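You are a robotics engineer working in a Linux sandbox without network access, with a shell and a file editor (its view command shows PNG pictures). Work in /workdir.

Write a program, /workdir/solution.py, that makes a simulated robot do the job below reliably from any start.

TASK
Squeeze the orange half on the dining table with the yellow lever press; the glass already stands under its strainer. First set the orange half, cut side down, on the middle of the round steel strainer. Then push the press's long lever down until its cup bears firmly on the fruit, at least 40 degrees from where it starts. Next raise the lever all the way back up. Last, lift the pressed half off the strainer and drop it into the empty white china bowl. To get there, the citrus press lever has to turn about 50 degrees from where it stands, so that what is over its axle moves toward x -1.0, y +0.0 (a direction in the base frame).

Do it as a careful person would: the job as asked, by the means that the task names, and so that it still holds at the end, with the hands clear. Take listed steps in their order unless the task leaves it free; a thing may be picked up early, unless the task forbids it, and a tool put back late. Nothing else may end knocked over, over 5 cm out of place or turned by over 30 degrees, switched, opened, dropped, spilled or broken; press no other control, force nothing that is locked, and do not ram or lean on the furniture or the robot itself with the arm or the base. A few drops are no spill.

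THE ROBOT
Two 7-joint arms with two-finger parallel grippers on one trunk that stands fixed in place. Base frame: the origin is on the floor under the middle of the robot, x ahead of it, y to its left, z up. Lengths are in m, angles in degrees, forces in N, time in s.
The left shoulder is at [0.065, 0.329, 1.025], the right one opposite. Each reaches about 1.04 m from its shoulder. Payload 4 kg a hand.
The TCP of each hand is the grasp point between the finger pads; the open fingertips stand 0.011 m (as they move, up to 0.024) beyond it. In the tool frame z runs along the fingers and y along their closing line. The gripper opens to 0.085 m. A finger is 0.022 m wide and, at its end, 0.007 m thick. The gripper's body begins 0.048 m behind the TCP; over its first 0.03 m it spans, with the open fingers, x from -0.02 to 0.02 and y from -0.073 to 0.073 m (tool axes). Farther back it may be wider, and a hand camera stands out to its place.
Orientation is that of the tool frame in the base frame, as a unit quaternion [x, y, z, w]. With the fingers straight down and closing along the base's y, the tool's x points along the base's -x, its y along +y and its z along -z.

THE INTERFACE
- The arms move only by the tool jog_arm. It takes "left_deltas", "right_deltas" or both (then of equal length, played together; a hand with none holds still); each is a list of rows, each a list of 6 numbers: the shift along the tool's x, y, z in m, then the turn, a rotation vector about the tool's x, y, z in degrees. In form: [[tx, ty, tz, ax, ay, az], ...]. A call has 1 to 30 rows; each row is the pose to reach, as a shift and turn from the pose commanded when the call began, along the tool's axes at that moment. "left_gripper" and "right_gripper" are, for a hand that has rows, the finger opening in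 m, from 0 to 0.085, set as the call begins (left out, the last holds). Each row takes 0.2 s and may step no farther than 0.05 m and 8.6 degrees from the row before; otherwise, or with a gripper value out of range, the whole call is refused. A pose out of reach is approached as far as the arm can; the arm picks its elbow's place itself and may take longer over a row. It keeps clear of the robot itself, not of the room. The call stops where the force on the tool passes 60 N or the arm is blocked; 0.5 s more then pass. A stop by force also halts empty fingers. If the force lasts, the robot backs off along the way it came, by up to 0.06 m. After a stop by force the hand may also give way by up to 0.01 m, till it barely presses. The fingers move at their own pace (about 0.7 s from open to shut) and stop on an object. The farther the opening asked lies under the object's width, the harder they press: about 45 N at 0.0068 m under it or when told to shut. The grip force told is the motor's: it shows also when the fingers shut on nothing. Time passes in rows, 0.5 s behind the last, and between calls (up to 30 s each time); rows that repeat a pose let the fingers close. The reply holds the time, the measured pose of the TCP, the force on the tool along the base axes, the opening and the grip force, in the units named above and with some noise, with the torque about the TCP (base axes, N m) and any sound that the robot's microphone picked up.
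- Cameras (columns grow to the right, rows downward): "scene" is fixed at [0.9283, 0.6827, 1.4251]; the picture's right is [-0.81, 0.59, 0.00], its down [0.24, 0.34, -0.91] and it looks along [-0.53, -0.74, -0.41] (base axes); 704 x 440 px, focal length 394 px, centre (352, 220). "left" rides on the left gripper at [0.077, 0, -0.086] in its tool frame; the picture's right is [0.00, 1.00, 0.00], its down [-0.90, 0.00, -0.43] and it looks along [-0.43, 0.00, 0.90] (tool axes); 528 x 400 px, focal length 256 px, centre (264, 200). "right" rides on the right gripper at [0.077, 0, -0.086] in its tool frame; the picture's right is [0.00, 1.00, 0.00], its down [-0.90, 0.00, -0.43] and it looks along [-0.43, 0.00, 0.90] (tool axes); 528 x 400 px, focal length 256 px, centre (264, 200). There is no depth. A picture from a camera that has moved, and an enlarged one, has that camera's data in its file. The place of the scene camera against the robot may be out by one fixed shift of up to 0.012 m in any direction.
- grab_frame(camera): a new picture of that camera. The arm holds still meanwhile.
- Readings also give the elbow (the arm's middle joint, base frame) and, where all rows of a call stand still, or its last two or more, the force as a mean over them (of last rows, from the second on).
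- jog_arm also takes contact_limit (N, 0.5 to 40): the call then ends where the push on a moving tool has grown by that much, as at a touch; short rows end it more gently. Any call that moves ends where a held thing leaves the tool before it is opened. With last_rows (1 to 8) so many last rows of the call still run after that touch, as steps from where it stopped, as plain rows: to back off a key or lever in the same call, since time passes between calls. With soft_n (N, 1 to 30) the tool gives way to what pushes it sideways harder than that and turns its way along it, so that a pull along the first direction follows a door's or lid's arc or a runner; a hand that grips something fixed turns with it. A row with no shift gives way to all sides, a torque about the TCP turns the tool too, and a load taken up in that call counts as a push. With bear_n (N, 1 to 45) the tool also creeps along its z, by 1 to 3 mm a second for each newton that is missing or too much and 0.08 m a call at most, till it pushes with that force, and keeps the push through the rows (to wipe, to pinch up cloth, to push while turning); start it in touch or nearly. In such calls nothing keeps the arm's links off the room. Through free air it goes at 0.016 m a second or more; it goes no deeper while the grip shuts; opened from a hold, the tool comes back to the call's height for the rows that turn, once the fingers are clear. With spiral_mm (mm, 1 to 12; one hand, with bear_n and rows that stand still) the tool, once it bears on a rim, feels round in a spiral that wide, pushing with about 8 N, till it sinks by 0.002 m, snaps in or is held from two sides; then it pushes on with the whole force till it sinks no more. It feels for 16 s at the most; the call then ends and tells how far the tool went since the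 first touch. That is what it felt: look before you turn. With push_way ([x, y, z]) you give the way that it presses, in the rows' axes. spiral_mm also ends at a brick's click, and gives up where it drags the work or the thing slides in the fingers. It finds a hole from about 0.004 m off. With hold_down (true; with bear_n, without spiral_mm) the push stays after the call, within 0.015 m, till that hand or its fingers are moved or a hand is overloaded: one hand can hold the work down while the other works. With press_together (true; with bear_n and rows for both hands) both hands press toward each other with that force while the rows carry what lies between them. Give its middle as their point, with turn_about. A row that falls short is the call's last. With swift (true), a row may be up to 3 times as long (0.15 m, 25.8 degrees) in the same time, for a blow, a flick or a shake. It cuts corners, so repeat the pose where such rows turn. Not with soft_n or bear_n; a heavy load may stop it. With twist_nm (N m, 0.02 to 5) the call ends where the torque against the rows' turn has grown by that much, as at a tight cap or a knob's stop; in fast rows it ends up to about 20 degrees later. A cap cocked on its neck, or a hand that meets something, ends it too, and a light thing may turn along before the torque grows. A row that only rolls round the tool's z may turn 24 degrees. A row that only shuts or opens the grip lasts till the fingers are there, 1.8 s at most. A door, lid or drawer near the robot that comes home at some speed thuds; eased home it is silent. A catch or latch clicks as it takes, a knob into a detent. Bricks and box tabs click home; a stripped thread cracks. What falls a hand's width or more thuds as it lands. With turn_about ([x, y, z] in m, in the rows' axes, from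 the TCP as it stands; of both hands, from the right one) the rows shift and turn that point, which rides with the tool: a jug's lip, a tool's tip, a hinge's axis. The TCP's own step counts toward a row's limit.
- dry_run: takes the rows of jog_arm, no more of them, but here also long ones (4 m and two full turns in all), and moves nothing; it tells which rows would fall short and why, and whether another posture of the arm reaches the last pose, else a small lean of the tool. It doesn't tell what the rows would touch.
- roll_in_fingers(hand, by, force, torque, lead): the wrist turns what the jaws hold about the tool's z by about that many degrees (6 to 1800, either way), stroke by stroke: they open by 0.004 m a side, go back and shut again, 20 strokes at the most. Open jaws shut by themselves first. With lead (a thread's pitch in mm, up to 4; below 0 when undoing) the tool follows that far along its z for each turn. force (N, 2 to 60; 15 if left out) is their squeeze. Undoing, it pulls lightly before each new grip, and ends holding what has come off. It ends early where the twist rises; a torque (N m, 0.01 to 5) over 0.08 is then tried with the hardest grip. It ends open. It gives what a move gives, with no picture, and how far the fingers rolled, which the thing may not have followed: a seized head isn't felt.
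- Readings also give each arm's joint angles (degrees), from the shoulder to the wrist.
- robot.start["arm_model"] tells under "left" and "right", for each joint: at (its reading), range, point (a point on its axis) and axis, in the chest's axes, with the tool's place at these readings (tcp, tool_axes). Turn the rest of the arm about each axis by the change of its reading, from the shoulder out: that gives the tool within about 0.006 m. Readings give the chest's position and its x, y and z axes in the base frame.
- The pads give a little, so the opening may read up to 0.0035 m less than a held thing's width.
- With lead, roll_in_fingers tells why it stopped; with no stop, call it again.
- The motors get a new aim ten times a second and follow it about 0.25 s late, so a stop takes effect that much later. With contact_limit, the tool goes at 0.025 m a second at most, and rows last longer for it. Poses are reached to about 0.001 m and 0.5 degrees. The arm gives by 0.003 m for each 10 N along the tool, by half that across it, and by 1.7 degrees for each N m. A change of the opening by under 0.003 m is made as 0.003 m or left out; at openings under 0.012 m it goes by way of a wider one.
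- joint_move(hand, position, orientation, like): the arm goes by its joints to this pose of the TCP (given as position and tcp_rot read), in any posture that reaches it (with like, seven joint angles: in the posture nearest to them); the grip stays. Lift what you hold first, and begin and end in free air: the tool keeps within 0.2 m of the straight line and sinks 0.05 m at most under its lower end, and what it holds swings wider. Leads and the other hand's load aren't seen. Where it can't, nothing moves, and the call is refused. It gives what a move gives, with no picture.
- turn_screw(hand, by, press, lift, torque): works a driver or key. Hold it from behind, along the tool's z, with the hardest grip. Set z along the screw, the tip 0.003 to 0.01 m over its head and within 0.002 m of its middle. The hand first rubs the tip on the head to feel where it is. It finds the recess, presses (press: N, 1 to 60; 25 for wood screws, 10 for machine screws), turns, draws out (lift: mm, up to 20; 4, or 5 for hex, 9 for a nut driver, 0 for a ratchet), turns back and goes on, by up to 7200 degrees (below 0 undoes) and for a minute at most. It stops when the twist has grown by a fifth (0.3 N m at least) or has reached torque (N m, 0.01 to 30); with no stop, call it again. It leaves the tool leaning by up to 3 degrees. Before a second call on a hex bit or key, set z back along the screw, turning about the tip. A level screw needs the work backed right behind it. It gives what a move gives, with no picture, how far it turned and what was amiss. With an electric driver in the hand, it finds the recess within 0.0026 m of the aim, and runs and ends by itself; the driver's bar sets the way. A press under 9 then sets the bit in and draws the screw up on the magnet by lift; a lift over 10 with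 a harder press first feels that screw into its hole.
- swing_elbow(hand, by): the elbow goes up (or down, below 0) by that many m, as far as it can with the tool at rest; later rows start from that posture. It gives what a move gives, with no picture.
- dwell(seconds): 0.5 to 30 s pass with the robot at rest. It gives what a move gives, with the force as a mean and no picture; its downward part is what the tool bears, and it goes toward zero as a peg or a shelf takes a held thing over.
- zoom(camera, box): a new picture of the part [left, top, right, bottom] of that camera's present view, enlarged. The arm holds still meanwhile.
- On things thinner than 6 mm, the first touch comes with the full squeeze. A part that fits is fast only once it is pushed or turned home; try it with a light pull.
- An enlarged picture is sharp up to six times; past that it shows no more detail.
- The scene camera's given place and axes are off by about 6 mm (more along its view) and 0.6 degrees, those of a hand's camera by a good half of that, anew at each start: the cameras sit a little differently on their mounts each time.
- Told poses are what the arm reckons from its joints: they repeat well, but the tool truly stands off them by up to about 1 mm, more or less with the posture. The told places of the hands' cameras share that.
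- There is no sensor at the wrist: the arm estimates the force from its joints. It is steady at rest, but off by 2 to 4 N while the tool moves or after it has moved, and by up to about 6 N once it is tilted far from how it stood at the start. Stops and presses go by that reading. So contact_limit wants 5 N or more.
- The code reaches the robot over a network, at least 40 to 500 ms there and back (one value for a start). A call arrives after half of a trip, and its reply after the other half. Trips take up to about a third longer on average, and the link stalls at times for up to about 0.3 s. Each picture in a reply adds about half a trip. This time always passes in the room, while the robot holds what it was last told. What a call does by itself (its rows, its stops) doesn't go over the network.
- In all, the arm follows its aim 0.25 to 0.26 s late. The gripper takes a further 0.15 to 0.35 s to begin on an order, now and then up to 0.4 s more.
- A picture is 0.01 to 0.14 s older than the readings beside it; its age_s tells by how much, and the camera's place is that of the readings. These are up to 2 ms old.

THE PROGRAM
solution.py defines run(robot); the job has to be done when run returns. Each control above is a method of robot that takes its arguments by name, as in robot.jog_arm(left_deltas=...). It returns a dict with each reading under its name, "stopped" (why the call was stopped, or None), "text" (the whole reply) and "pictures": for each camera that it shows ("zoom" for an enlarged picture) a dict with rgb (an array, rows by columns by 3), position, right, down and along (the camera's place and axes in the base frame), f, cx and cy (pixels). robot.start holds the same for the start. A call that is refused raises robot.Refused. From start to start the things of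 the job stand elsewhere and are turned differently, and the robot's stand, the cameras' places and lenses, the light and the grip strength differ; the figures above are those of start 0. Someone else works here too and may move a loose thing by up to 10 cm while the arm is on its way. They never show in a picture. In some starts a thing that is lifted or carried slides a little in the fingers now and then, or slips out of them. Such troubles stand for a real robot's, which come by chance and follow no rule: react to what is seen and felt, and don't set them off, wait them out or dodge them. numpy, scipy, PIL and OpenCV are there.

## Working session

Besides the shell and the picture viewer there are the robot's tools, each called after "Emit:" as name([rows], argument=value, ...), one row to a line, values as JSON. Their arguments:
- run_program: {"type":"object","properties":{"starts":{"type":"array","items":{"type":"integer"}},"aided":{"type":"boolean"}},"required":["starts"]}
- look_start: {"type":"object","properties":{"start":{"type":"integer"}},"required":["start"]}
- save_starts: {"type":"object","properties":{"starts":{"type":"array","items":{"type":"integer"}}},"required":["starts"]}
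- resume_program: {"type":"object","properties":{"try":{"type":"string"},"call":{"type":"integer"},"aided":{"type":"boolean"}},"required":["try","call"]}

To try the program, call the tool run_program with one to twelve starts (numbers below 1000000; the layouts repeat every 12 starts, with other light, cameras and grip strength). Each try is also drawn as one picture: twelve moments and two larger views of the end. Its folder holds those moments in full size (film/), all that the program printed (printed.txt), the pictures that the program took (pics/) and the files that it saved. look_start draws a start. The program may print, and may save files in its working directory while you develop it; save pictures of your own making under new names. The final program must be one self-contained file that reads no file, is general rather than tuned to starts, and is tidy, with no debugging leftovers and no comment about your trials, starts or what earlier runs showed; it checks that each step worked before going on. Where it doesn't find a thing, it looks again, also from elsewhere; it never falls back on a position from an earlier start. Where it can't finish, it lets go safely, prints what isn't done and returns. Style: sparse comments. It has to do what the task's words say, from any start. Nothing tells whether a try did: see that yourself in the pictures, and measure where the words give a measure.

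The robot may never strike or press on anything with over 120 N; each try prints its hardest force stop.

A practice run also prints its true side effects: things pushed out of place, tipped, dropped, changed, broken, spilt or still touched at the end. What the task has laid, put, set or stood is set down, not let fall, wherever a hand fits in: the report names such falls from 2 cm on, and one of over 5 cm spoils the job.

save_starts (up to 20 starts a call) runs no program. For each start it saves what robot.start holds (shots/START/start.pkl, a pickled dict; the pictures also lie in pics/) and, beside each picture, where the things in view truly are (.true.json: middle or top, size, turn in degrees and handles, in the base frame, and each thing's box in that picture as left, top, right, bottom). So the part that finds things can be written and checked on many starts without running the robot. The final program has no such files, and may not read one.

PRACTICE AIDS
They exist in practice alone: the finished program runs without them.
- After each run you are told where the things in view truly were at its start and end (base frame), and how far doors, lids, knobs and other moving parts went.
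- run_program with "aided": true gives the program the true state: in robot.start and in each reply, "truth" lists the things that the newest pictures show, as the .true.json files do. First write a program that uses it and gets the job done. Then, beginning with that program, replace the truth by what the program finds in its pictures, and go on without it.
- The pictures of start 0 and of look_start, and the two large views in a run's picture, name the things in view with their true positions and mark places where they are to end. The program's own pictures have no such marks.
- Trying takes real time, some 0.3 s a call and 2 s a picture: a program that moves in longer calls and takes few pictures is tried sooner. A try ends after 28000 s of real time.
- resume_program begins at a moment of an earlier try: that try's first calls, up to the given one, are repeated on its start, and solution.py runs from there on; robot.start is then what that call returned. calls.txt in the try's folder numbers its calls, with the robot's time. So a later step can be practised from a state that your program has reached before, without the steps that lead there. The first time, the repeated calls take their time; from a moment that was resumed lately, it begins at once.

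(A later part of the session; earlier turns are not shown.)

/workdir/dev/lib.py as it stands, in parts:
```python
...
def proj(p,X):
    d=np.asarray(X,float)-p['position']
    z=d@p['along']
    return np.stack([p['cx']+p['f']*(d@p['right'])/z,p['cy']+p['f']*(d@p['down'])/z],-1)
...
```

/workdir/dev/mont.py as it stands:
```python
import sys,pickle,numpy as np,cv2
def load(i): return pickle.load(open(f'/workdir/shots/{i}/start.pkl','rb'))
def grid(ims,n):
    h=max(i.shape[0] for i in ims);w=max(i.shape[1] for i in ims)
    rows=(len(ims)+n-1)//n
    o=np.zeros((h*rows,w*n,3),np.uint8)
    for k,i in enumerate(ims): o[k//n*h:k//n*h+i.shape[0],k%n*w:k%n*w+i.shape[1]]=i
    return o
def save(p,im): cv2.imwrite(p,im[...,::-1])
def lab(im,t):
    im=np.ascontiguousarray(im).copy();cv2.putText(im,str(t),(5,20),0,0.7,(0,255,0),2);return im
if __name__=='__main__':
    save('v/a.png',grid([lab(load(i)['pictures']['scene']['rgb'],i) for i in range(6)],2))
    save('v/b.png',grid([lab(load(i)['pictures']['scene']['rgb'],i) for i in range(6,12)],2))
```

View /workdir/v/a.png

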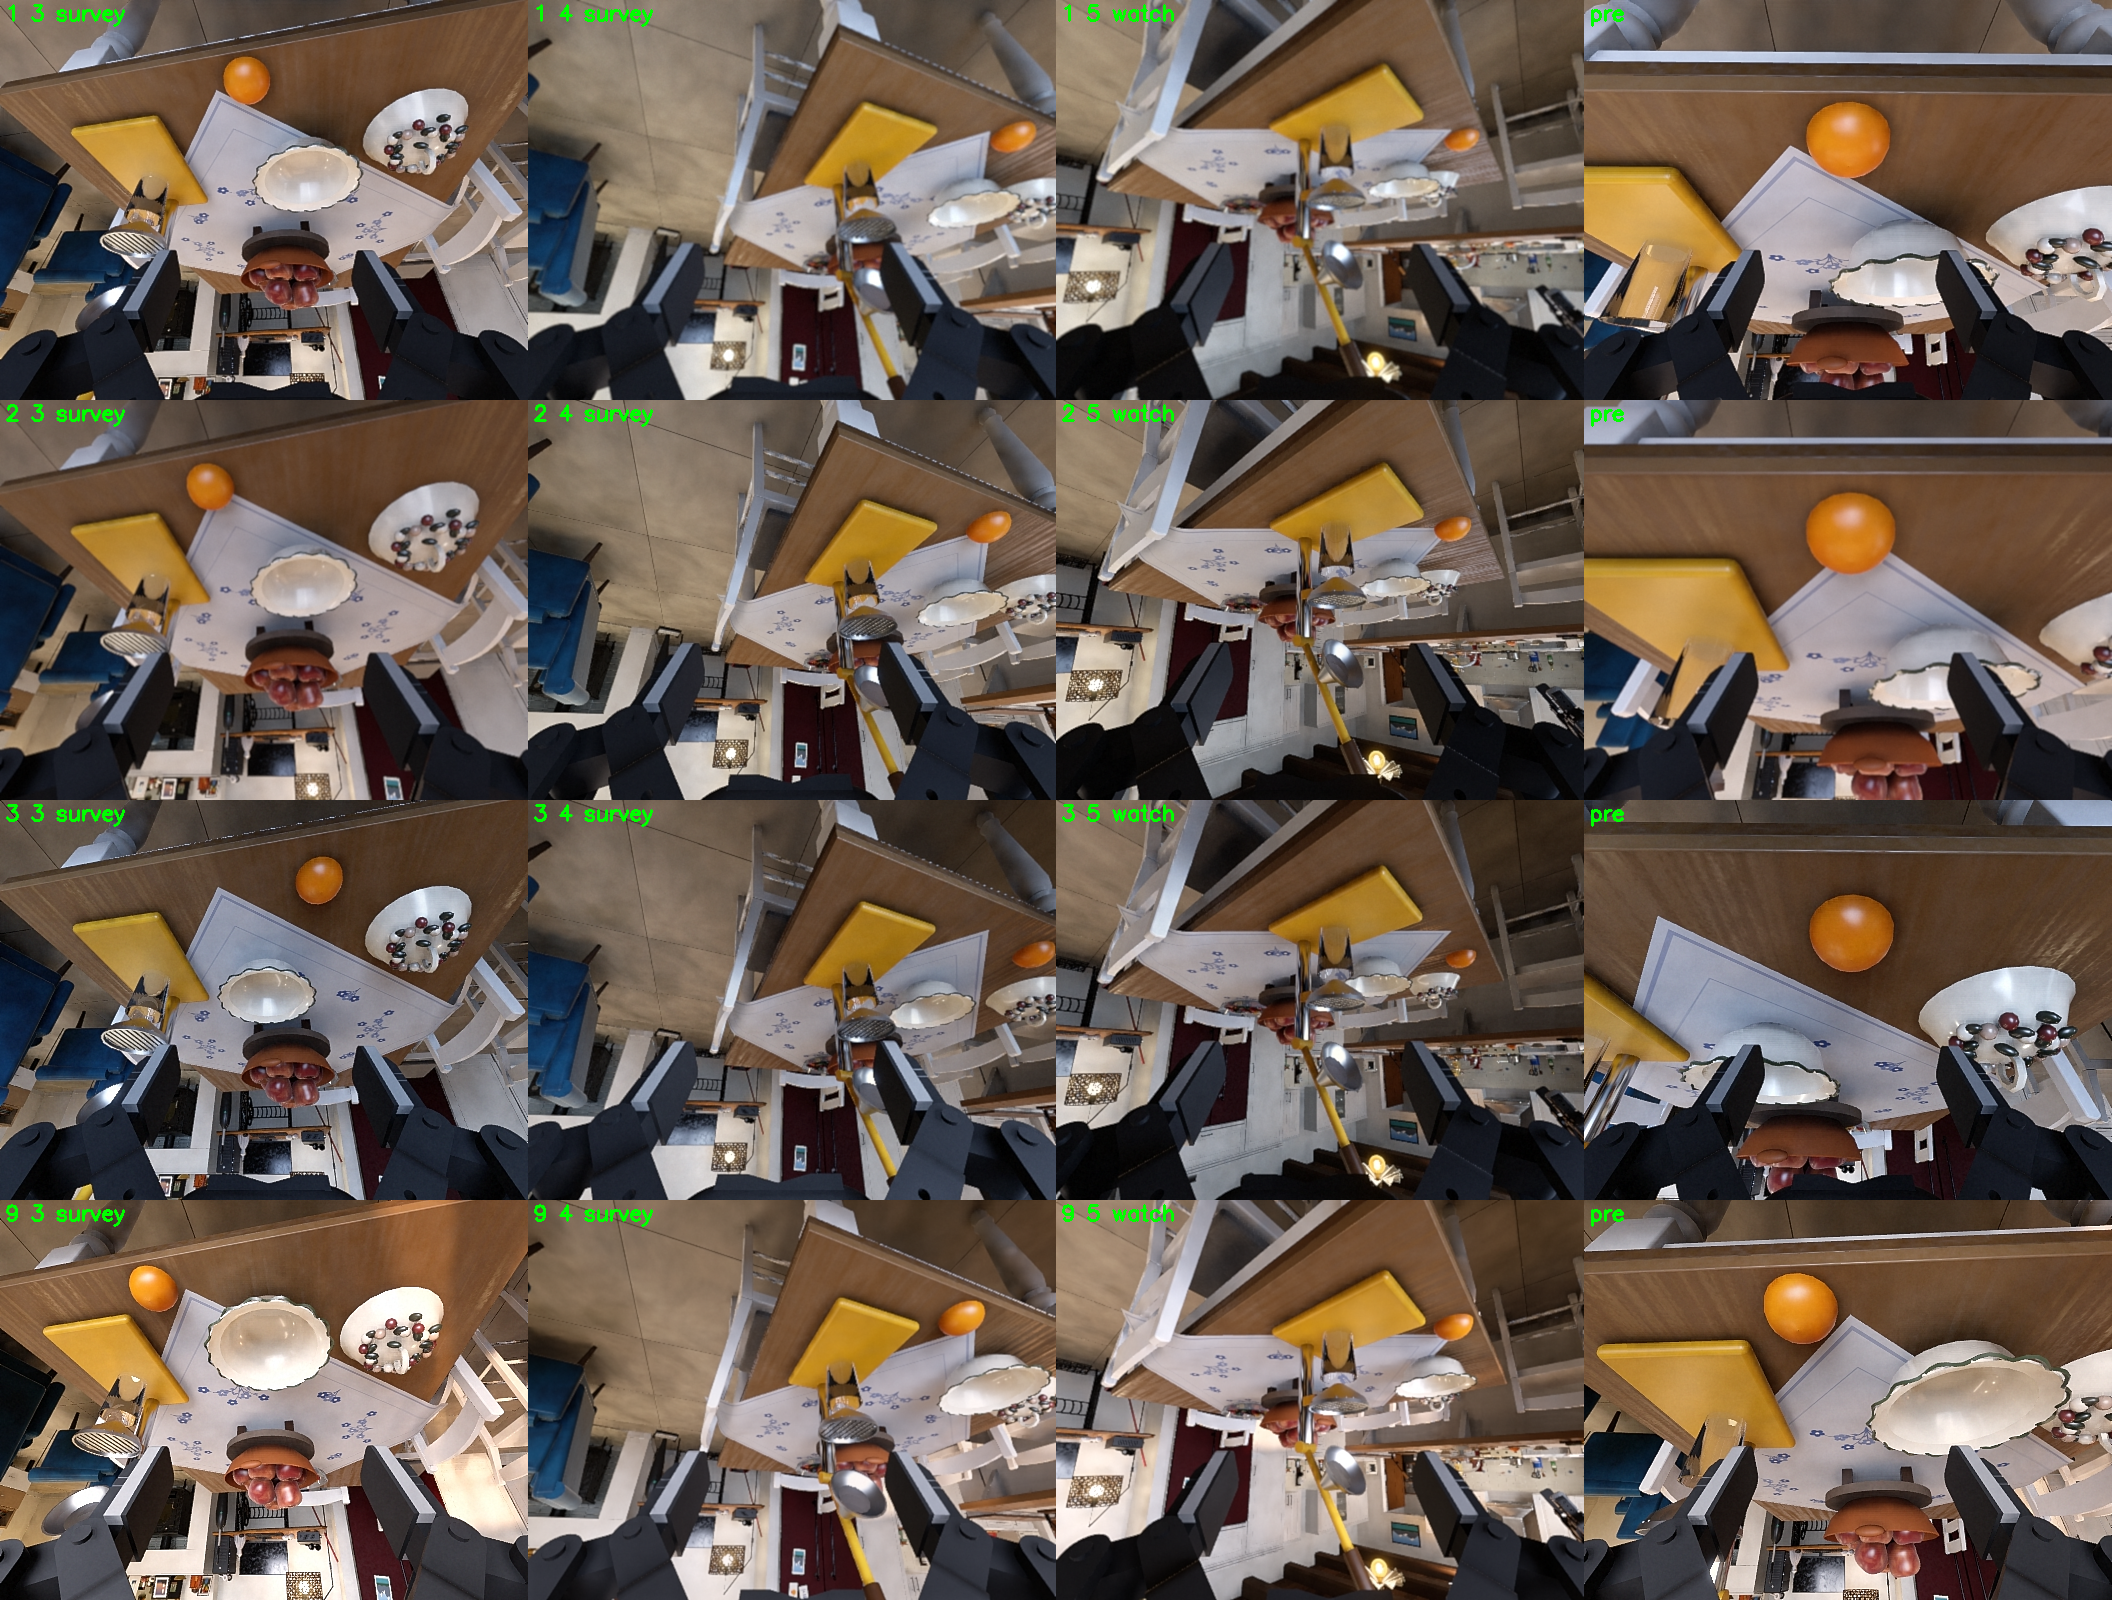

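```bash
cd /workdir; cat > dev/c1.py <<'E'
import sys; sys.path.insert(0,'/workdir/dev')
from mont import *
from lib import *
ims=[]
for i,c in((0,'left'),(0,'right'),(1,'right'),(3,'left'),(7,'right'),(9,'left')):
    s=load(i);p=s['pictures'][c];P=np.array(s[c+'_position']);R=Rot.from_quat(s[c+'_tcp_rot']).as_matrix()
    print(R.T@(np.array(p['position'])-P),R.T@p['along'],p['cx'],p['cy'])
    k=3;im=cv2.resize(p['rgb'],None,fx=k,fy=k,interpolation=cv2.INTER_CUBIC)
    im=(255*(im/255.)**0.6).astype(np.uint8)
    for sg in(-1,1):
        for x in(-.011,.011):
            for y in(.0425,.0495):
                for z in(.011,-.0265):
                    u=proj(p,P+R@[x,sg*y,z])*k
                    cv2.circle(im,tuple(int(a) for a in u),3,(255,0,0) if x>0 else (0,255,0),-1)
    ims.append(lab(im[220*k:,80*k:450*k],'%d %s'%(i,c)))
save('v/a.png',grid(ims,2))
E
python dev/c1.py
```

```text
[ 0.0784 -0.0002 -0.0858] [-4.314e-01 -5.000e-04  9.021e-01] 264.0 200.0
[ 0.07642785  0.0004     -0.08615303] [-4.30095338e-01 -1.00000000e-04  9.02761995e-01] 264.0 200.0
[ 0.0762  0.0004 -0.086 ] [-4.297e-01  2.000e-04  9.030e-01] 264.0 200.0
[ 7.83442473e-02 -7.17679694e-05 -8.57877833e-02] [-4.30315310e-01 -7.64102415e-04  9.02687105e-01] 264.0 200.0
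[ 0.07640125  0.0005472  -0.0857    ] [-4.30400139e-01  3.60800139e-04  9.02600000e-01] 264.0 200.0
[ 0.07822906  0.00011453 -0.08565641] [-4.29392682e-01  5.55330034e-04  9.03062648e-01] 264.0 200.0
```

View /workdir/v/a.png

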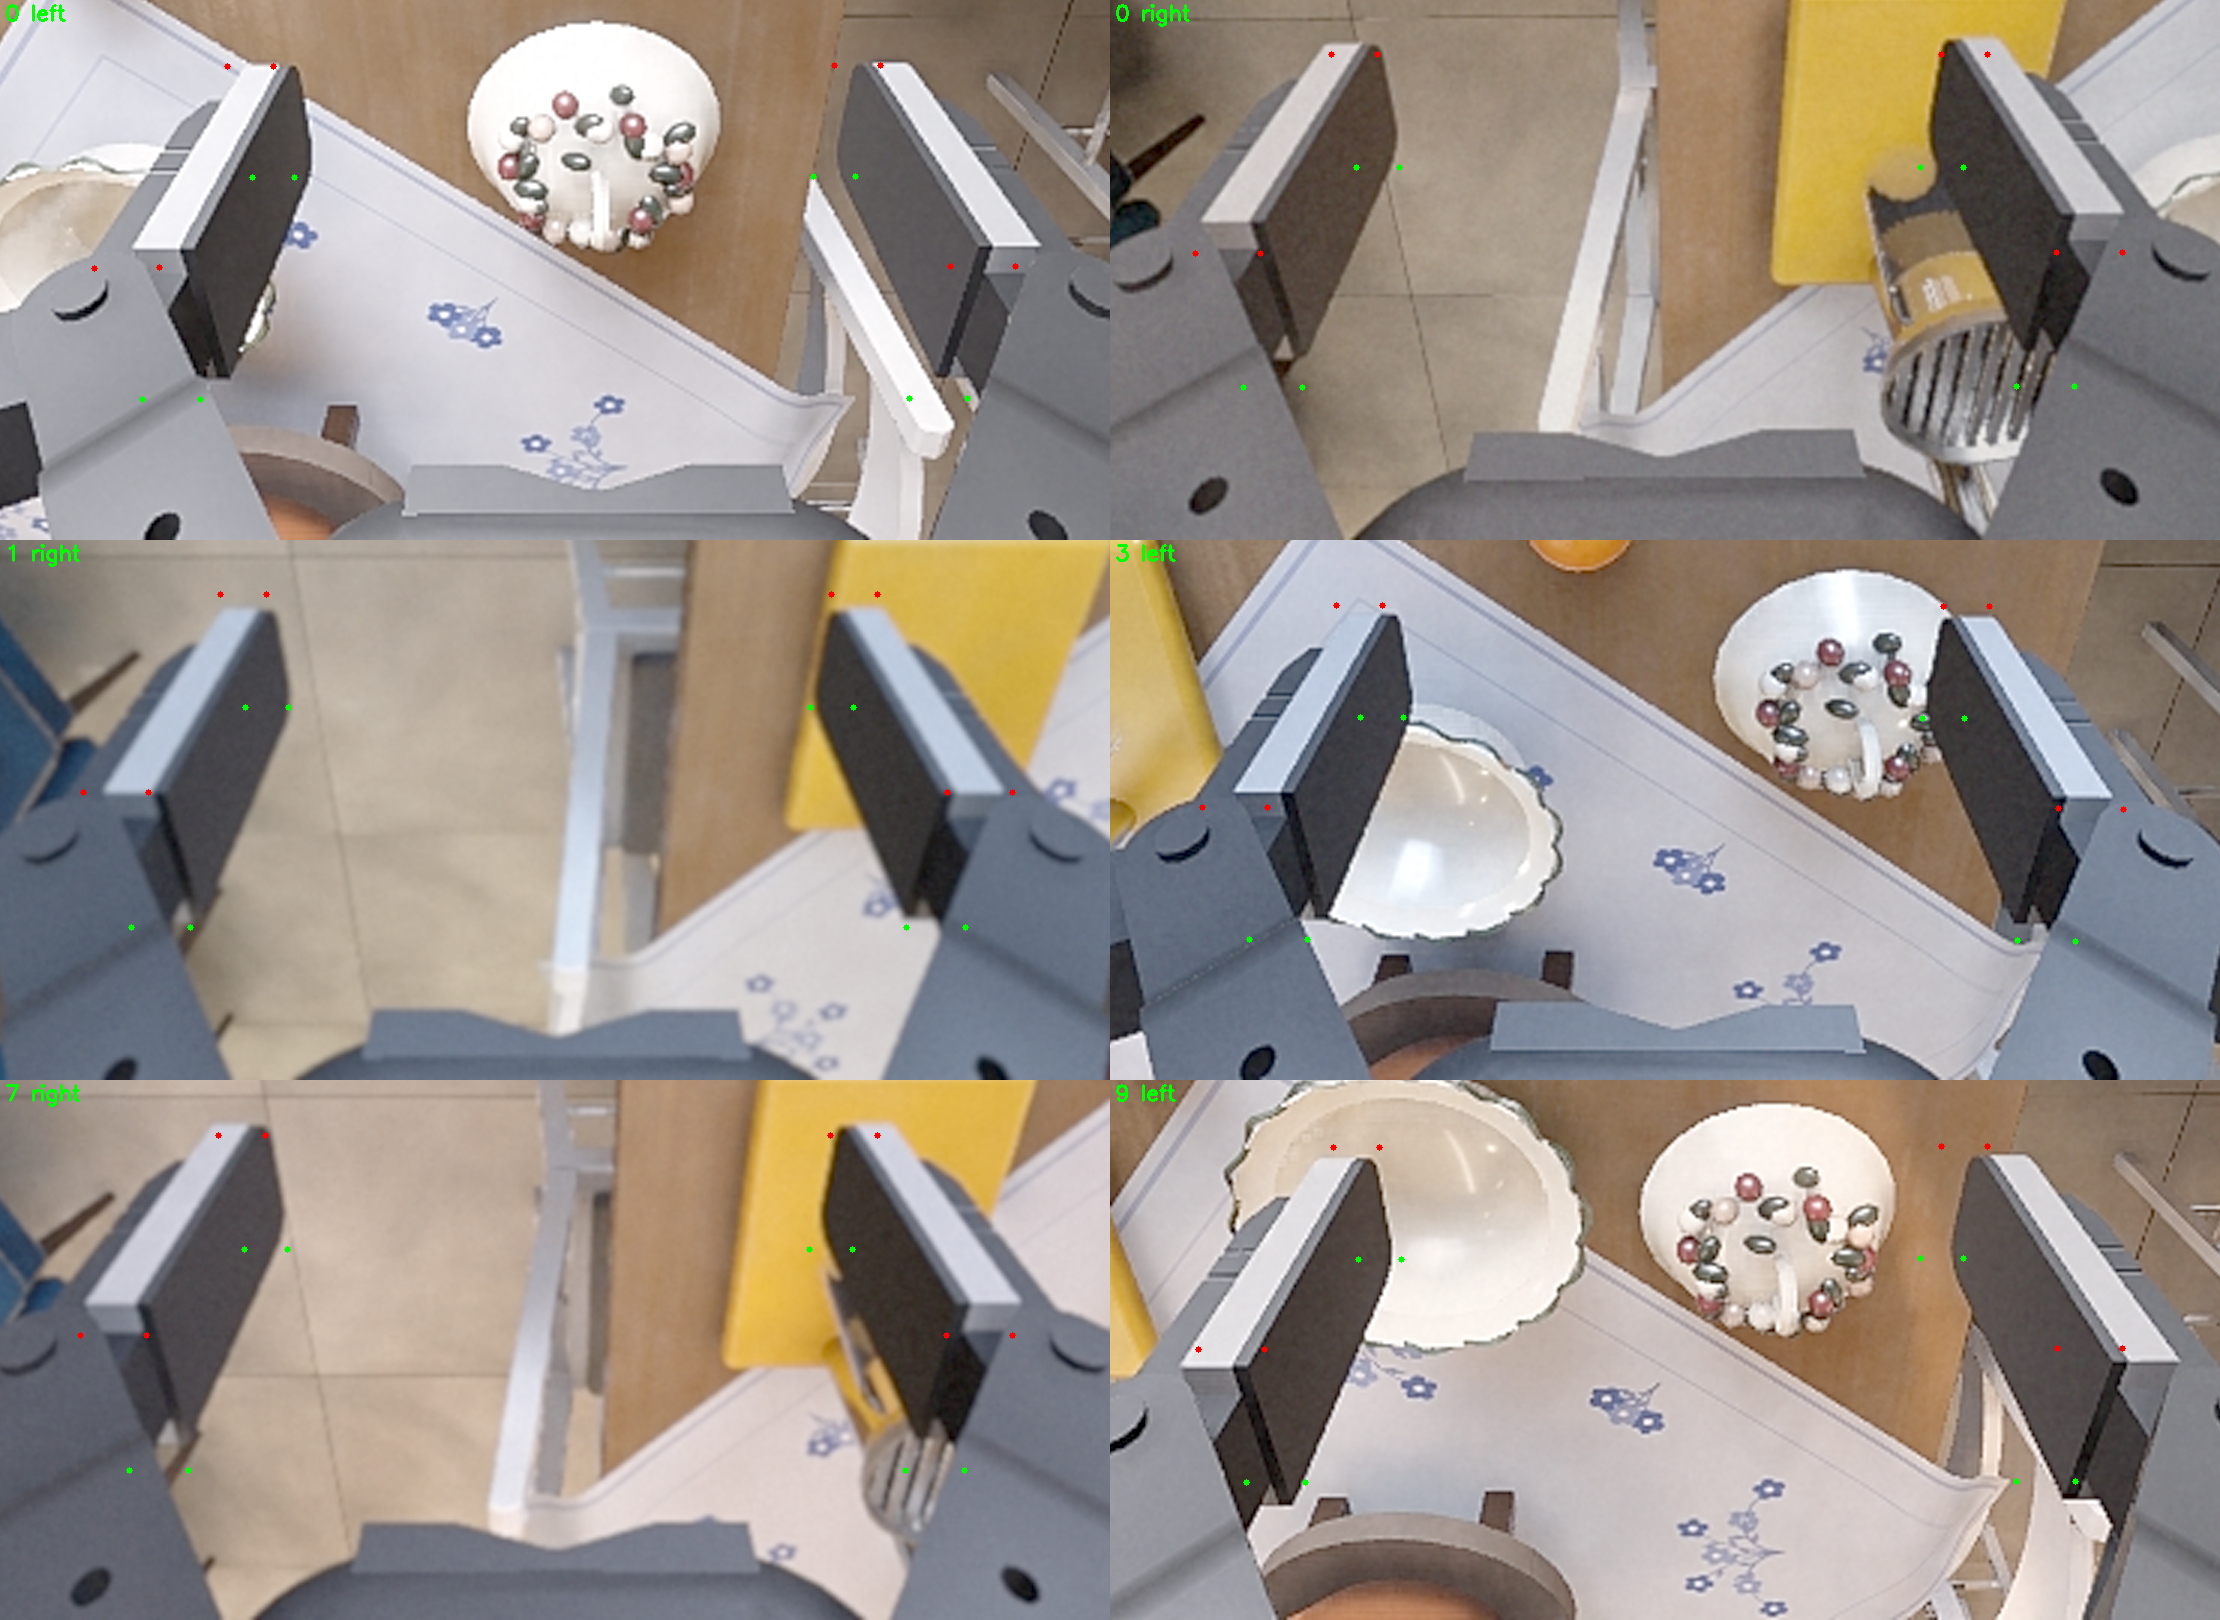

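```bash
cd /workdir; python - <<'E'
import sys; sys.path.insert(0,'dev')
from lib import *
import pickle
np.set_printoptions(precision=4,suppress=True)
for run in ('009_start2',):
    L=pickle.load(open(f'runs/{run}/log.pkl','rb'))
    for n,c,p,s,T in L:
        if c=='scene': continue
        P=np.array(s[c+'_position']);R=Rot.from_quat(s[c+'_tcp_rot']).as_matrix()
        print(n,c,R.T@(np.array(p['position'])-P),R.T@p['along'],R.T@p['right'],p.get('age_s'))
print(p.keys(),T['orange half'],T['citrus press lever'])
E
ls runs/009_start2/pics | head -5; cat runs/009_start2/pics/$(ls runs/009_start2/pics | grep json | head -1)
```

```text
start right [ 0.0765  0.0006 -0.0863] [-0.4312 -0.0003  0.9022] [-0.0014  1.     -0.0004] 0.036
start left [ 0.0785 -0.0003 -0.0854] [-0.4313 -0.0008  0.9022] [-0.0019  1.      0.    ] 0.04
survey left [ 0.0783  0.0001 -0.0855] [-0.4295 -0.0016  0.903 ] [-0.0009  1.      0.0014] 0.047
survey right [ 0.0763  0.0001 -0.0862] [-0.4297 -0.0018  0.9029] [-0.0011  1.      0.0014] 0.049
watch right [ 0.0763  0.0004 -0.0866] [-0.4285 -0.0027  0.9035] [-0.0009  1.      0.0025] 0.031
pre left [ 0.0781 -0.0001 -0.0858] [-0.4293 -0.0028  0.9032] [-0.0013  1.      0.0025] 0.031
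near left [ 0.078   0.     -0.0858] [-0.4293 -0.0021  0.9032] [-0.0012  1.      0.0018] 0.05
closed left [ 0.0784 -0.0004 -0.086 ] [-0.431  -0.0007  0.9023] [0.     1.     0.0007] 0.033
lifted left [ 0.0781 -0.0003 -0.0857] [-0.4309 -0.0008  0.9024] [-0.0004  1.      0.0007] 0.033
front left [ 0.0779 -0.0002 -0.0855] [-0.4331  0.0011  0.9014] [-0.0008  1.     -0.0017] 0.027
front right [ 0.0765  0.0005 -0.0859] [-0.4317 -0.0021  0.902 ] [-0.0008  1.      0.0019] 0.028
lost left [ 0.0782 -0.0002 -0.0856] [-0.4308 -0.0018  0.9025] [-0.0014  1.      0.0013] 0.023
pre left [ 0.0784 -0.0001 -0.0857] [-0.431  -0.0007  0.9024] [-0.0001  1.      0.0008] 0.025
near left [ 0.0783 -0.0004 -0.0857] [-0.4294 -0.0011  0.9031] [-0.0009  1.      0.0009] 0.038
closed left [ 0.0784 -0.0001 -0.0857] [-0.4309 -0.0018  0.9025] [-0.0018  1.      0.001 ] 0.02
lifted left [ 0.0784 -0.0002 -0.0855] [-0.4305 -0.0002  0.9026] [0.     1.     0.0002] 0.044
front left [ 0.0776  0.0001 -0.0857] [-0.4309  0.0001  0.9024] [0.001  1.     0.0003] 0.051
front right [ 0.0764  0.0005 -0.086 ] [-0.4296 -0.0021  0.903 ] [-0.0021  0.9999  0.0012] 0.019
over left [ 0.0786 -0.0002 -0.0856] [-0.4309 -0.0016  0.9024] [-0.001   1.      0.0012] 0.038
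placed left [ 0.0783 -0.0002 -0.086 ] [-0.4298 -0.0019  0.9029] [-0.0004  1.      0.002 ] 0.04
placed right [ 0.0765  0.0005 -0.086 ] [-0.4317 -0.0021  0.902 ] [-0.0009  1.      0.0018] 0.041
lever pre right [ 0.0764  0.0005 -0.0862] [-0.4319  0.0006  0.9019] [ 0.0008  1.     -0.0004] 0.033
dict_keys(['position', 'right', 'down', 'along', 'f', 'cx', 'cy', 'age_s', 'rgb']) {'name': 'orange half', 'centre': [0.545, -0.073, 0.825], 'size': [0.072, 0.072, 0.032], 'yaw': 143.0, 'tilt': 156, 'foot_top_z': [0.792, 0.858]} {'name': 'citrus press lever', 'centre': [0.643, -0.07, 1.019], 'handles': [[0.52, -0.07, 1.033]], 'moves': 'turns', 'axis': [0.0, -1.0, 0.0], 'pivot': [0.765, -0.07, 1.033], 'now': 60.0, 'shut_open': [0.0, 60.0]}
000_left.json
000_left.png
000_right.json
000_right.png
000_scene.json
{"position": [0.2953, 0.335, 1.215], "right": [0.0019, 1.0, 0.0], "down": [0.9022, -0.0018, 0.4313], "along": [0.4313, -0.0008, -0.9022], "f": 255.9, "cx": 264.0, "cy": 200.0, "age_s": 0.04}
```

```bash
cd /workdir; cat > dev/vis.py <<'E'
import cv2
import numpy as np
from scipy.ndimage import map_coordinates
from scipy.spatial.transform import Rotation

X, Y, Z = np.eye(3)
YELLOWNESS = np.array([0, 1.0, -1.0])
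ORANGENESS = np.array([1.0, -0.6, -0.4])
BRIGHTNESS = np.array([0.33, 0.34, 0.33])


def turn(rotvec):
    return Rotation.from_rotvec(rotvec).as_matrix()


def ring(centre, axis, radius, n=40):
    a = np.cross(axis, Y if abs(axis[1]) < 0.9 else X)
    a /= np.linalg.norm(a)
    t = np.linspace(0, 2 * np.pi, n, endpoint=False)[:, None]
    return centre + radius * (np.cos(t) * a + np.sin(t) * np.cross(axis, a))


def lathe(origin, axis, profile):
    return np.vstack([ring(origin + height * axis, axis, radius) for height, radius in profile])


class View:
    def __init__(self, picture, fix=np.zeros(6)):
        axes = np.array([picture[k] for k in ("right", "down", "along")]).T
        self.eye = np.array(picture["position"]) + axes @ fix[:3]
        self.axes = axes @ turn(fix[3:])
        self.f = picture["f"]
        self.centre = np.array([picture["cx"], picture["cy"]]) - 0.5
        self.rgb = np.asarray(picture["rgb"], np.float32)
        self.size = np.array(self.rgb.shape[1::-1])

    def depth(self, points):
        return (points - self.eye) @ self.axes[:, 2]

    def project(self, points):
        local = (points - self.eye) @ self.axes
        return self.centre + self.f * local[..., :2] / np.maximum(local[..., 2:], 1e-3)

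    def ray(self, pixel):
        return self.axes @ np.append((pixel - self.centre) / self.f, 1)

    def shows(self, pixels, border=2):
        return ((pixels > border) & (pixels < self.size - 1 - border)).all(-1)

    def colours(self, pixels):
        at = np.moveaxis(pixels[..., ::-1], -1, 0)
        return np.stack([map_coordinates(self.rgb[..., c], at, order=1, mode="nearest") for c in range(3)], -1)


class Outline:
    """Evenly spaced samples on the silhouette of a convex point cloud."""

    def __init__(self, view, cloud, spacing=4):
        pixels = view.project(cloud)
        self.hull = cv2.convexHull(pixels.astype(np.float32), returnPoints=False)[:, 0]
        after = np.roll(self.hull, -1)
        sides = pixels[after] - pixels[self.hull]
        lengths = np.linalg.norm(sides, axis=1) + 1e-9
        ends = np.cumsum(lengths)
        at = np.linspace(0, ends[-1], int(np.clip(ends[-1] / spacing, 12, 300)), endpoint=False)
        k = np.searchsorted(ends, at, side="right")
        self.i, self.j, self.share = self.hull[k], after[k], (1 - (ends[k] - at) / lengths[k])[:, None]
        self.normals = (sides / lengths[:, None])[k] @ [[0, -1], [1, 0]]
        self.view, self.polygon = view, pixels[self.hull].astype(np.float32)
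        self.pixels = self.place(cloud)

    def place(self, cloud):
        return self.view.project(cloud[self.i]) * (1 - self.share) + self.view.project(cloud[self.j]) * self.share

    def covers(self, pixels, margin=1.5):
        return np.array([cv2.pointPolygonTest(self.polygon, (float(u), float(v)), True) > -margin for u, v in pixels], bool)

    def edges(self, colour, reach):
        """Offset along each normal of the best edge, and its strength; `colour` is what falls across the edge."""
        steps = np.arange(-reach - 2, reach + 2.1, 0.5)
        profile = self.view.colours(self.pixels[:, None] + steps[:, None] * self.normals[:, None])
        drop = (profile[:, :-6] + profile[:, 1:-5] - profile[:, 5:-1] - profile[:, 6:]) / 2
        response = np.linalg.norm(drop, axis=-1) / 2 if colour is None else drop @ colour
        steps = steps[3:-3]
        best = (response * np.exp(-0.5 * (steps / reach) ** 2))[:, 1:-1].argmax(1) + 1
        a, b, c = (response[np.arange(len(best)), best + k] for k in (-1, 0, 1))
        peak = (b >= a) & (b >= c)
        shift = 0.25 * (a - c) / np.minimum(a - 2 * b + c, -1e-6)
        return steps[best] + np.clip(shift, -0.5, 0.5), b * peak


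def fit(views, model, guess, spread, reaches=(10, 6, 4, 3, 2), debug=None):
    """Fit the parameters of model(parameters) -> [(convex cloud, colour)] to the edges in the views."""
    guess, spread = np.array(guess, float), np.array(spread, float)
    now = guess.copy()
    for reach in reaches:
        parts, marks, expected = model(now), [], 0
        for view in views:
            outlines = {k: Outline(view, cloud) for k, (cloud, _) in enumerate(parts) if view.depth(cloud).min() > 0.02}
            for k, outline in outlines.items():
                free = view.shows(outline.pixels)
                for other in outlines.values():
                    if other is not outline:
                        free &= ~other.covers(outline.pixels)
                offset, strength = outline.edges(parts[k][1], reach)
                marks.append((k, outline, offset, free * np.clip((strength - 8) / 25, 0, 1)))
                expected += free.sum()
        if not expected:
            return now, 0.0
        weight = np.concatenate([m[3] for m in marks])

        def misfit(parameters):
            clouds = model(parameters)
            return np.concatenate([((o.place(clouds[k][0]) - o.pixels) * o.normals).sum(1) - offset for k, o, offset, _ in marks])

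        error = misfit(now)
        slope = np.array([(misfit(now + step) - error) * 100 for step in np.diag(spread / 100)]).T
        change = np.zeros(len(now))
        for scale in np.geomspace(reach, max(0.6, reach / 5), 8):
            w = weight / (1 + ((error + slope @ change) / scale) ** 2) / 4
            change = -np.linalg.solve(slope.T * w @ slope + np.eye(len(now)), slope.T * w @ error + (now - guess) / spread)
        now += change * spread
    good = (weight > 0.2) & (abs(error + slope @ change) < 1.2)
    if debug is not None:
        debug.update(marks=marks, res=error + slope @ change, w=weight)
    return now, good.sum() / expected


def calibrate(picture, position, axes, strip=(0.0107, 0.0440, 0.0495, -0.0255, 0.0112), debug=None):
    """Correct a hand camera's mount by the light strips on the sides of its open fingers."""
    view = View(picture)
    strips = [position + np.array([[strip[0], side * y, z] for y in strip[1:3] for z in strip[3:]]) @ axes.T for side in (-1, 1)]

    def model(fix):
        return [(view.eye + ((s - view.eye) @ view.axes - fix[:3]) @ turn(fix[3:]) @ view.axes.T, BRIGHTNESS) for s in strips]

    steps = np.arange(-0.010, 0.0101, 0.001)
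    shifts = np.stack(np.meshgrid(steps, steps, steps[::2]), -1).reshape(-1, 1, 3)
    score = 0
    for cloud in strips:
        outline = Outline(view, cloud, 8)
        points = cloud[outline.i] * (1 - outline.share) + cloud[outline.j] * outline.share
        pixels = view.project(points - shifts @ view.axes.T)
        drop = (view.colours(pixels - 2 * outline.normals) - view.colours(pixels + 2 * outline.normals)) @ BRIGHTNESS
        score = score + np.clip(drop, -10, 30).sum(1)
    guess = np.append(shifts[score.argmax(), 0], [0, 0, 0])
    return fit([view], model, guess, [0.004] * 3 + [0.004] * 3, (4, 3, 2, 2), debug)
E
cat > dev/c2.py <<'E'
import sys,time; sys.path.insert(0,'/workdir/dev')
from mont import *
from vis import *
np.set_printoptions(precision=2,suppress=True,linewidth=150)
def draw(view,dbg,k=3):
    im=cv2.resize(view.rgb.astype(np.uint8),None,fx=k,fy=k,interpolation=cv2.INTER_CUBIC)
    for kk,o,off,w in dbg['marks']:
        if o.view.rgb.shape!=view.rgb.shape or not np.allclose(o.view.eye,view.eye) or o.view.f!=view.f: continue
        for p,n,f,ww in zip(o.pixels,o.normals,off,w):
            a=(p+.5)*k;b=(p+f*n+.5)*k
            if abs(a).max()>1e4: continue
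            cv2.circle(im,(int(a[0]),int(a[1])),1,(0,255,0) if ww>0 else (0,0,255),-1)
            if ww>0.2: cv2.circle(im,(int(b[0]),int(b[1])),1,(255,0,0),-1)
    return im
if __name__=='__main__':
  ims=[];F=[]
  for i in range(20):
    for c in('left','right'):
        s=load(i);p=s['pictures'][c];P=np.array(s[c+'_position']);R=Rotation.from_quat(s[c+'_tcp_rot']).as_matrix()
        d={};t=time.time();fix,q=calibrate(p,P,R,debug=d);F.append(fix)
        print(i,c,fix[:3]*1000,np.degrees(fix[3:]),round(q,2),round(np.sqrt(np.average(d['res']**2,weights=d['w'])),2),round(time.time()-t,2))
        if i<3: ims.append(draw(View(p),d,4)[220*4:330*4,100*4:440*4])
  F=np.array(F);print(F[::2].mean(0)*1000,F[1::2].mean(0)*1000,F.std(0)*1000)
  save('v/a.png',grid(ims[:4],1))
E
python dev/c2.py
```

```text
0 left [-3.38  1.7   0.41] [-0.01 -0.    0.01] 0.72 0.47 0.05
0 right [-0.65  3.45  1.6 ] [-0.    0.01  0.01] 0.74 0.3 0.05
1 left [-0.8  -2.36 -3.18] [0.   0.02 0.  ] 0.68 0.35 0.05
1 right [-0.57 -1.08 -1.17] [-0. -0. -0.] 0.82 0.13 0.05
2 left [-1.57 -0.98  8.5 ] [ 0.01 -0.03 -0.06] 0.65 0.22 0.05
2 right [ 0.03 -1.28 -1.89] [-0.01 -0.01  0.  ] 0.66 0.29 0.05
3 left [-1.06 -0.17 -2.48] [ 0.01 -0.01 -0.04] 0.62 0.45 0.05
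3 right [ 3.26  0.05 -0.37] [0.01 0.02 0.06] 0.67 0.4 0.05
4 left [ 0.75 -2.42  0.39] [0.   0.03 0.04] 0.6 0.33 0.05
4 right [-0.38 -4.3   9.41] [-0.01  0.01 -0.01] 0.7 0.41 0.05
5 left [0.75 1.48 3.04] [0.   0.   0.02] 0.64 0.3 0.06
5 right [-1.84  1.45  5.  ] [0.01 0.03 0.05] 0.73 0.27 0.05
6 left [-2.96 -0.16  4.79] [-0.01 -0.04 -0.07] 0.68 0.5 0.05
6 right [ 0.56 -2.91  1.76] [0.01 0.01 0.02] 0.72 0.46 0.05
7 left [-2.54  0.27  4.83] [-0.    0.01  0.02] 0.51 0.44 0.05
7 right [-0.73  3.53  1.73] [-0.    0.01  0.03] 0.81 0.17 0.05
8 left [ 0.2  -1.42 -7.17] [-0.    0.03  0.06] 0.68 0.34 0.05
8 right [2.22 0.97 1.99] [-0.   -0.01  0.02] 0.65 0.22 0.05
9 left [-1.97  1.29  7.84] [-0.    0.04  0.07] 0.71 0.5 0.05
9 right [-2.69 -4.45 -1.  ] [ 0.01 -0.04 -0.06] 0.65 0.35 0.05
10 left [-2.95 -0.13  4.63] [ 0.   -0.   -0.01] 0.64 0.31 0.05
10 right [ 1.09 -0.19  1.98] [-0.    0.01  0.04] 0.55 0.31 0.05
11 left [ 2.51  1.14 -5.29] [0.   0.02 0.03] 0.71 0.38 0.05
11 right [-0.44 -3.52 -2.38] [0.01 0.   0.01] 0.74 0.32 0.05
12 left [ 2.03 -0.31 -6.38] [0.   0.02 0.02] 0.67 0.22 0.05
12 right [-3.2   1.32  2.01] [ 0.01 -0.02 -0.05] 0.78 0.33 0.05
13 left [ 0.47  2.85 -2.96] [ 0.   -0.   -0.01] 0.7 0.37 0.05
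13 right [-1.17  1.93 -3.04] [ 0.   -0.03 -0.03] 0.73 0.31 0.05
14 left [-0.83  6.86  7.44] [0.   0.01 0.  ] 0.6 0.31 0.05
14 right [-2.68 -0.37  1.2 ] [-0.01 -0.03 -0.05] 0.7 0.29 0.05
15 left [-1.08 -1.58 -6.8 ] [-0.   -0.01 -0.01] 0.63 0.3 0.05
15 right [-2.59 -4.76 -1.66] [ 0.01 -0.   -0.  ] 0.69 0.28 0.05
16 left [ 1.08 -2.    4.02] [ 0.   -0.02 -0.03] 0.69 0.31 0.05
16 right [-0.1  -2.86  8.93] [0.   0.01 0.04] 0.71 0.32 0.05
17 left [ 3.72 -2.24  1.33] [-0.01 -0.01 -0.03] 0.71 0.34 0.05
17 right [-0.23  1.08  1.94] [0.   0.02 0.03] 0.66 0.33 0.05
18 left [-0.8   0.67  4.38] [ 0.01  0.01 -0.01] 0.73 0.26 0.05
18 right [-0.62 -4.95 -0.59] [ 0.01 -0.    0.02] 0.82 0.21 0.05
19 left [4.13 1.36 6.22] [0.   0.01 0.01] 0.59 0.43 0.05
19 right [ 3.99  3.25 -4.59] [0.01 0.02 0.05] 0.68 0.43 0.05
[-0.21  0.19  1.18  0.01  0.06  0.02] [-0.34 -0.68  1.04  0.06  0.02  0.15] [1.99 2.51 4.33 0.12 0.32 0.61]
```

View /workdir/v/a.png

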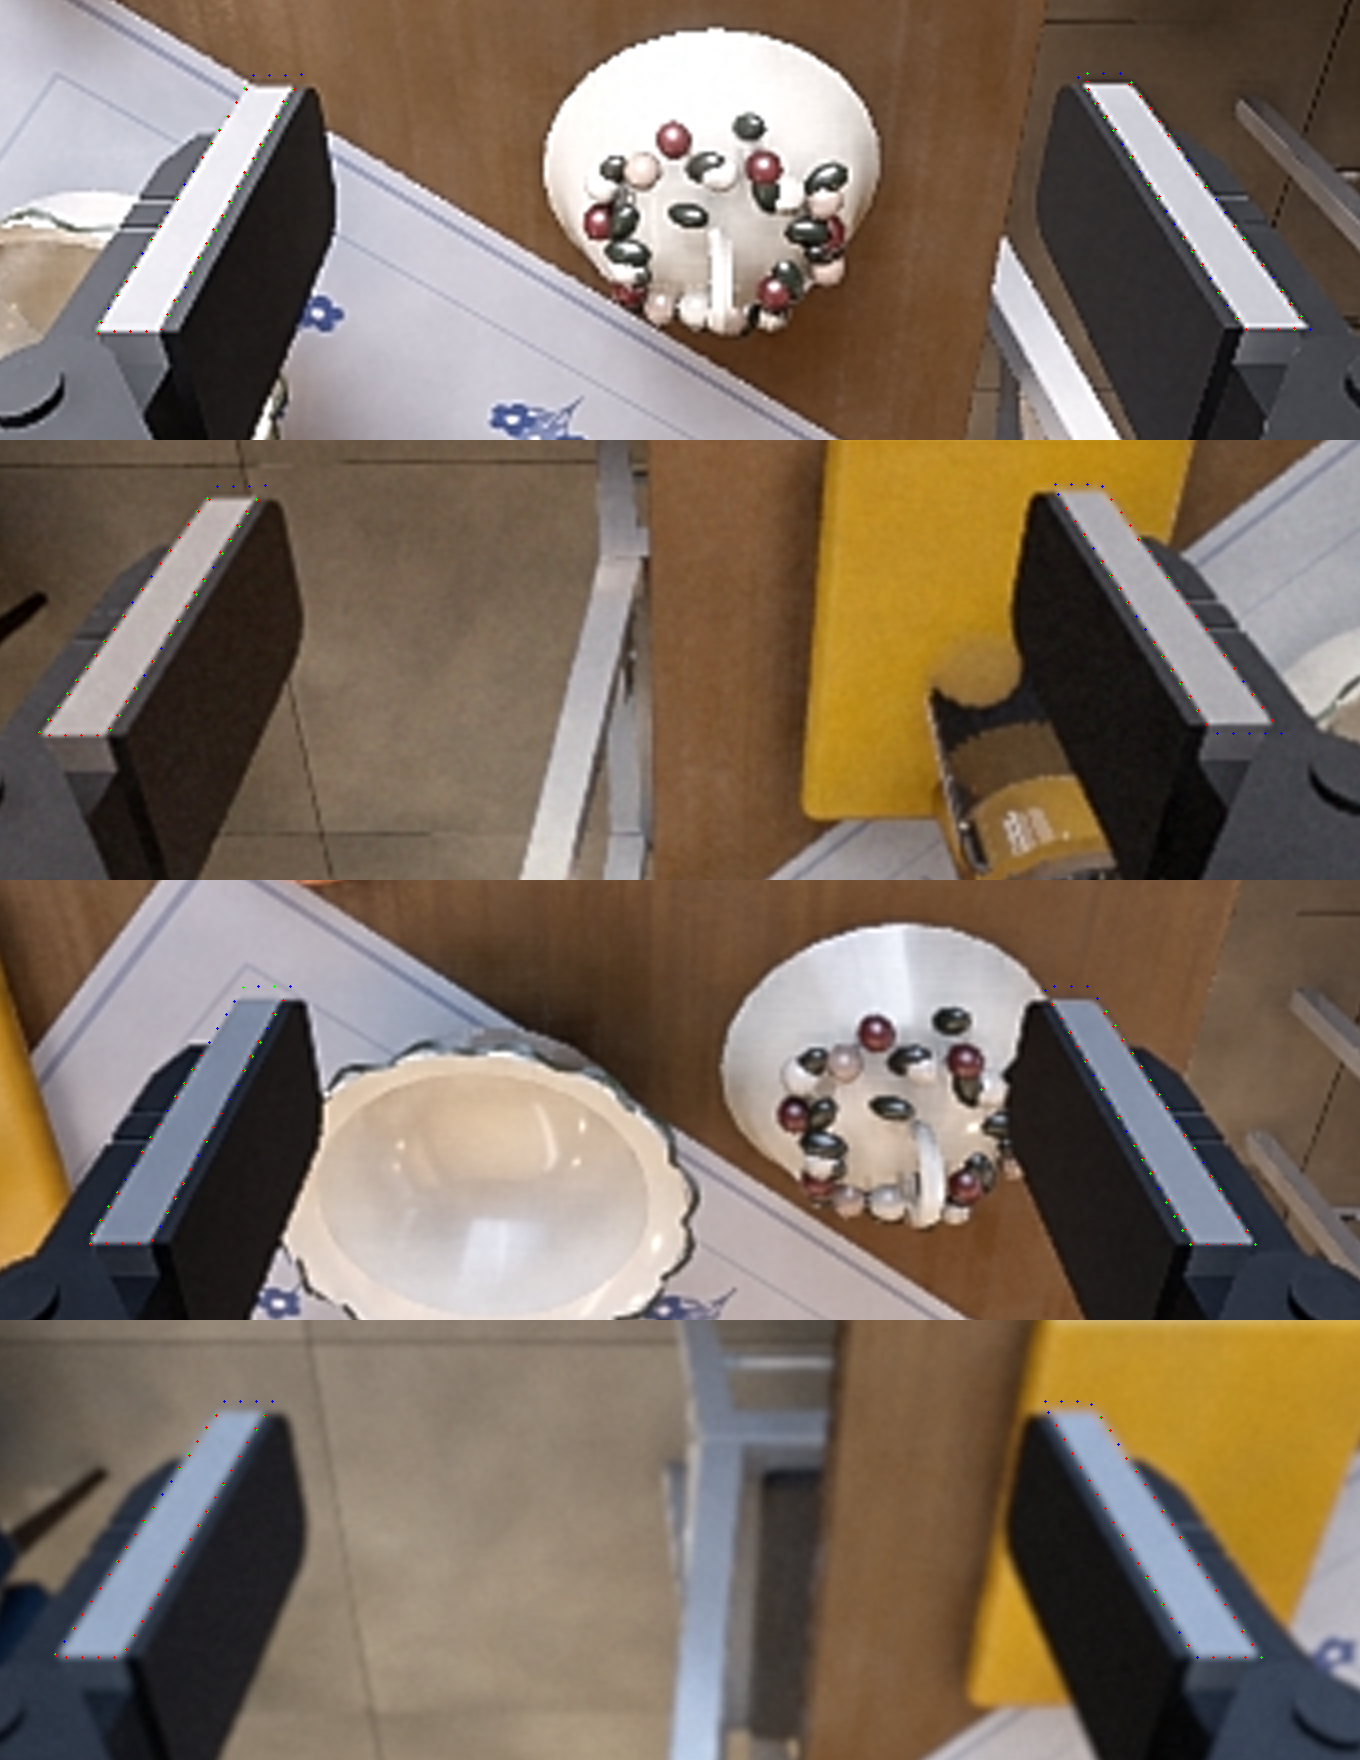

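```bash
cd /workdir; cat > dev/c3.py <<'E'
import sys,time; sys.path.insert(0,'/workdir/dev')
from mont import *
from vis import *
from c2 import draw
G=dict(bx0=-0.14,bx1=0.10,by=0.08,bh=0.02,br=0.006,rr=0.055,rz0=0.165,rz1=0.176,fr=0.05,fz1=0.163,fr0=0.012,fz0=0.125,
       rod=0.008,hr=0.01275,h0=0.197,h1=0.29,hub=0.0125,hubl=0.02,cupr=0.0475,cupd=0.061,cupa=0.085,cupr2=0.03,cupd2=0.04,
       sx=0.0107,sy0=0.044,sy1=0.0495,sz0=-0.0255,sz1=0.0095,sk=0.0,orad=0.0362,oz=-0.004)
BALL=np.vstack([ring(np.sin(a)*Z,Z,np.cos(a),16) for a in np.linspace(-np.pi/2,np.pi/2,9)])
def press(o,yaw,e,g):
    R=turn(yaw*Z);piv=np.array([0.085,0,0.243]);u=np.array([-np.cos(e),0,np.sin(e)]);n=np.array([np.sin(e),0,np.cos(e)])
    r=g['br']
    base=np.vstack([r*BALL+[x,y,z] for x in(g['bx0']+r,g['bx1']-r) for y in(-g['by']+r,g['by']-r) for z in(r,g['bh']-r)])
    O=np.zeros(3)
    parts=[(base,YELLOWNESS),(lathe(O,Z,[(g['rz0'],g['rr']),(g['rz1'],g['rr'])]),None),(lathe(O,Z,[(g['fz0'],g['fr0']),(g['fz1'],g['fr'])]),YELLOWNESS),
      (lathe(piv,u,[(0,g['rod']),(g['h0'],g['rod'])]),YELLOWNESS),(lathe(piv,u,[(g['h0'],g['hr']),(g['h1'],g['hr'])]),None),
      (lathe(piv,Y,[(-g['hubl'],g['hub']),(g['hubl'],g['hub'])]),YELLOWNESS),(lathe(piv+g['cupa']*u,-n,[(g['cupd'],g['cupr']),(g['cupd2'],g['cupr2'])]),None)]
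    return [(o+c@R.T,k) for c,k in parts]
def overlay(view,parts,k=3):
    im=cv2.resize(view.rgb.astype(np.uint8),None,fx=k,fy=k,interpolation=cv2.INTER_CUBIC)
    for c,_ in parts:
        if view.depth(c).min()<0.02: continue
        for p in Outline(view,c,3).pixels:
            a=(p+.5)*k
            if abs(a).max()<1e4: cv2.circle(im,(int(a[0]),int(a[1])),1,(0,255,0),-1)
    return im
if __name__=='__main__':
    L=pickle.load(open('runs/002_start1/log.pkl','rb'))
    for k,l in enumerate(L): print(k,l[0],l[1],l[2]['f'],l[2]['position'])
    s=load(1);fix={c:calibrate(s['pictures'][c],np.array(s[c+'_position']),Rotation.from_quat(s[c+'_tcp_rot']).as_matrix(),(0.0107,0.044,0.0495,-0.0255,0.0095))[0] for c in('left','right')}
    parts=press(np.array([0.68,-0.07,0.79]),0,np.radians(59.5),G)
    save('v/a.png',grid([lab(overlay(View(l[2],fix[l[1]]),parts,2),k) for k,l in enumerate(L) if l[1]!='scene'][:4],2))
E
python dev/c3.py
```

```text
0 None scene 1477.5 [ 0.83 -0.84  1.36]
1 None left 255.9 [0.37 0.38 1.19]
2 None left 255.9 [0.68 0.25 1.06]
3 None left 639.9 [0.68 0.25 1.06]
4 None right 255.9 [ 0.42 -0.07  1.12]
5 None right 639.9 [ 0.42 -0.07  1.12]
```

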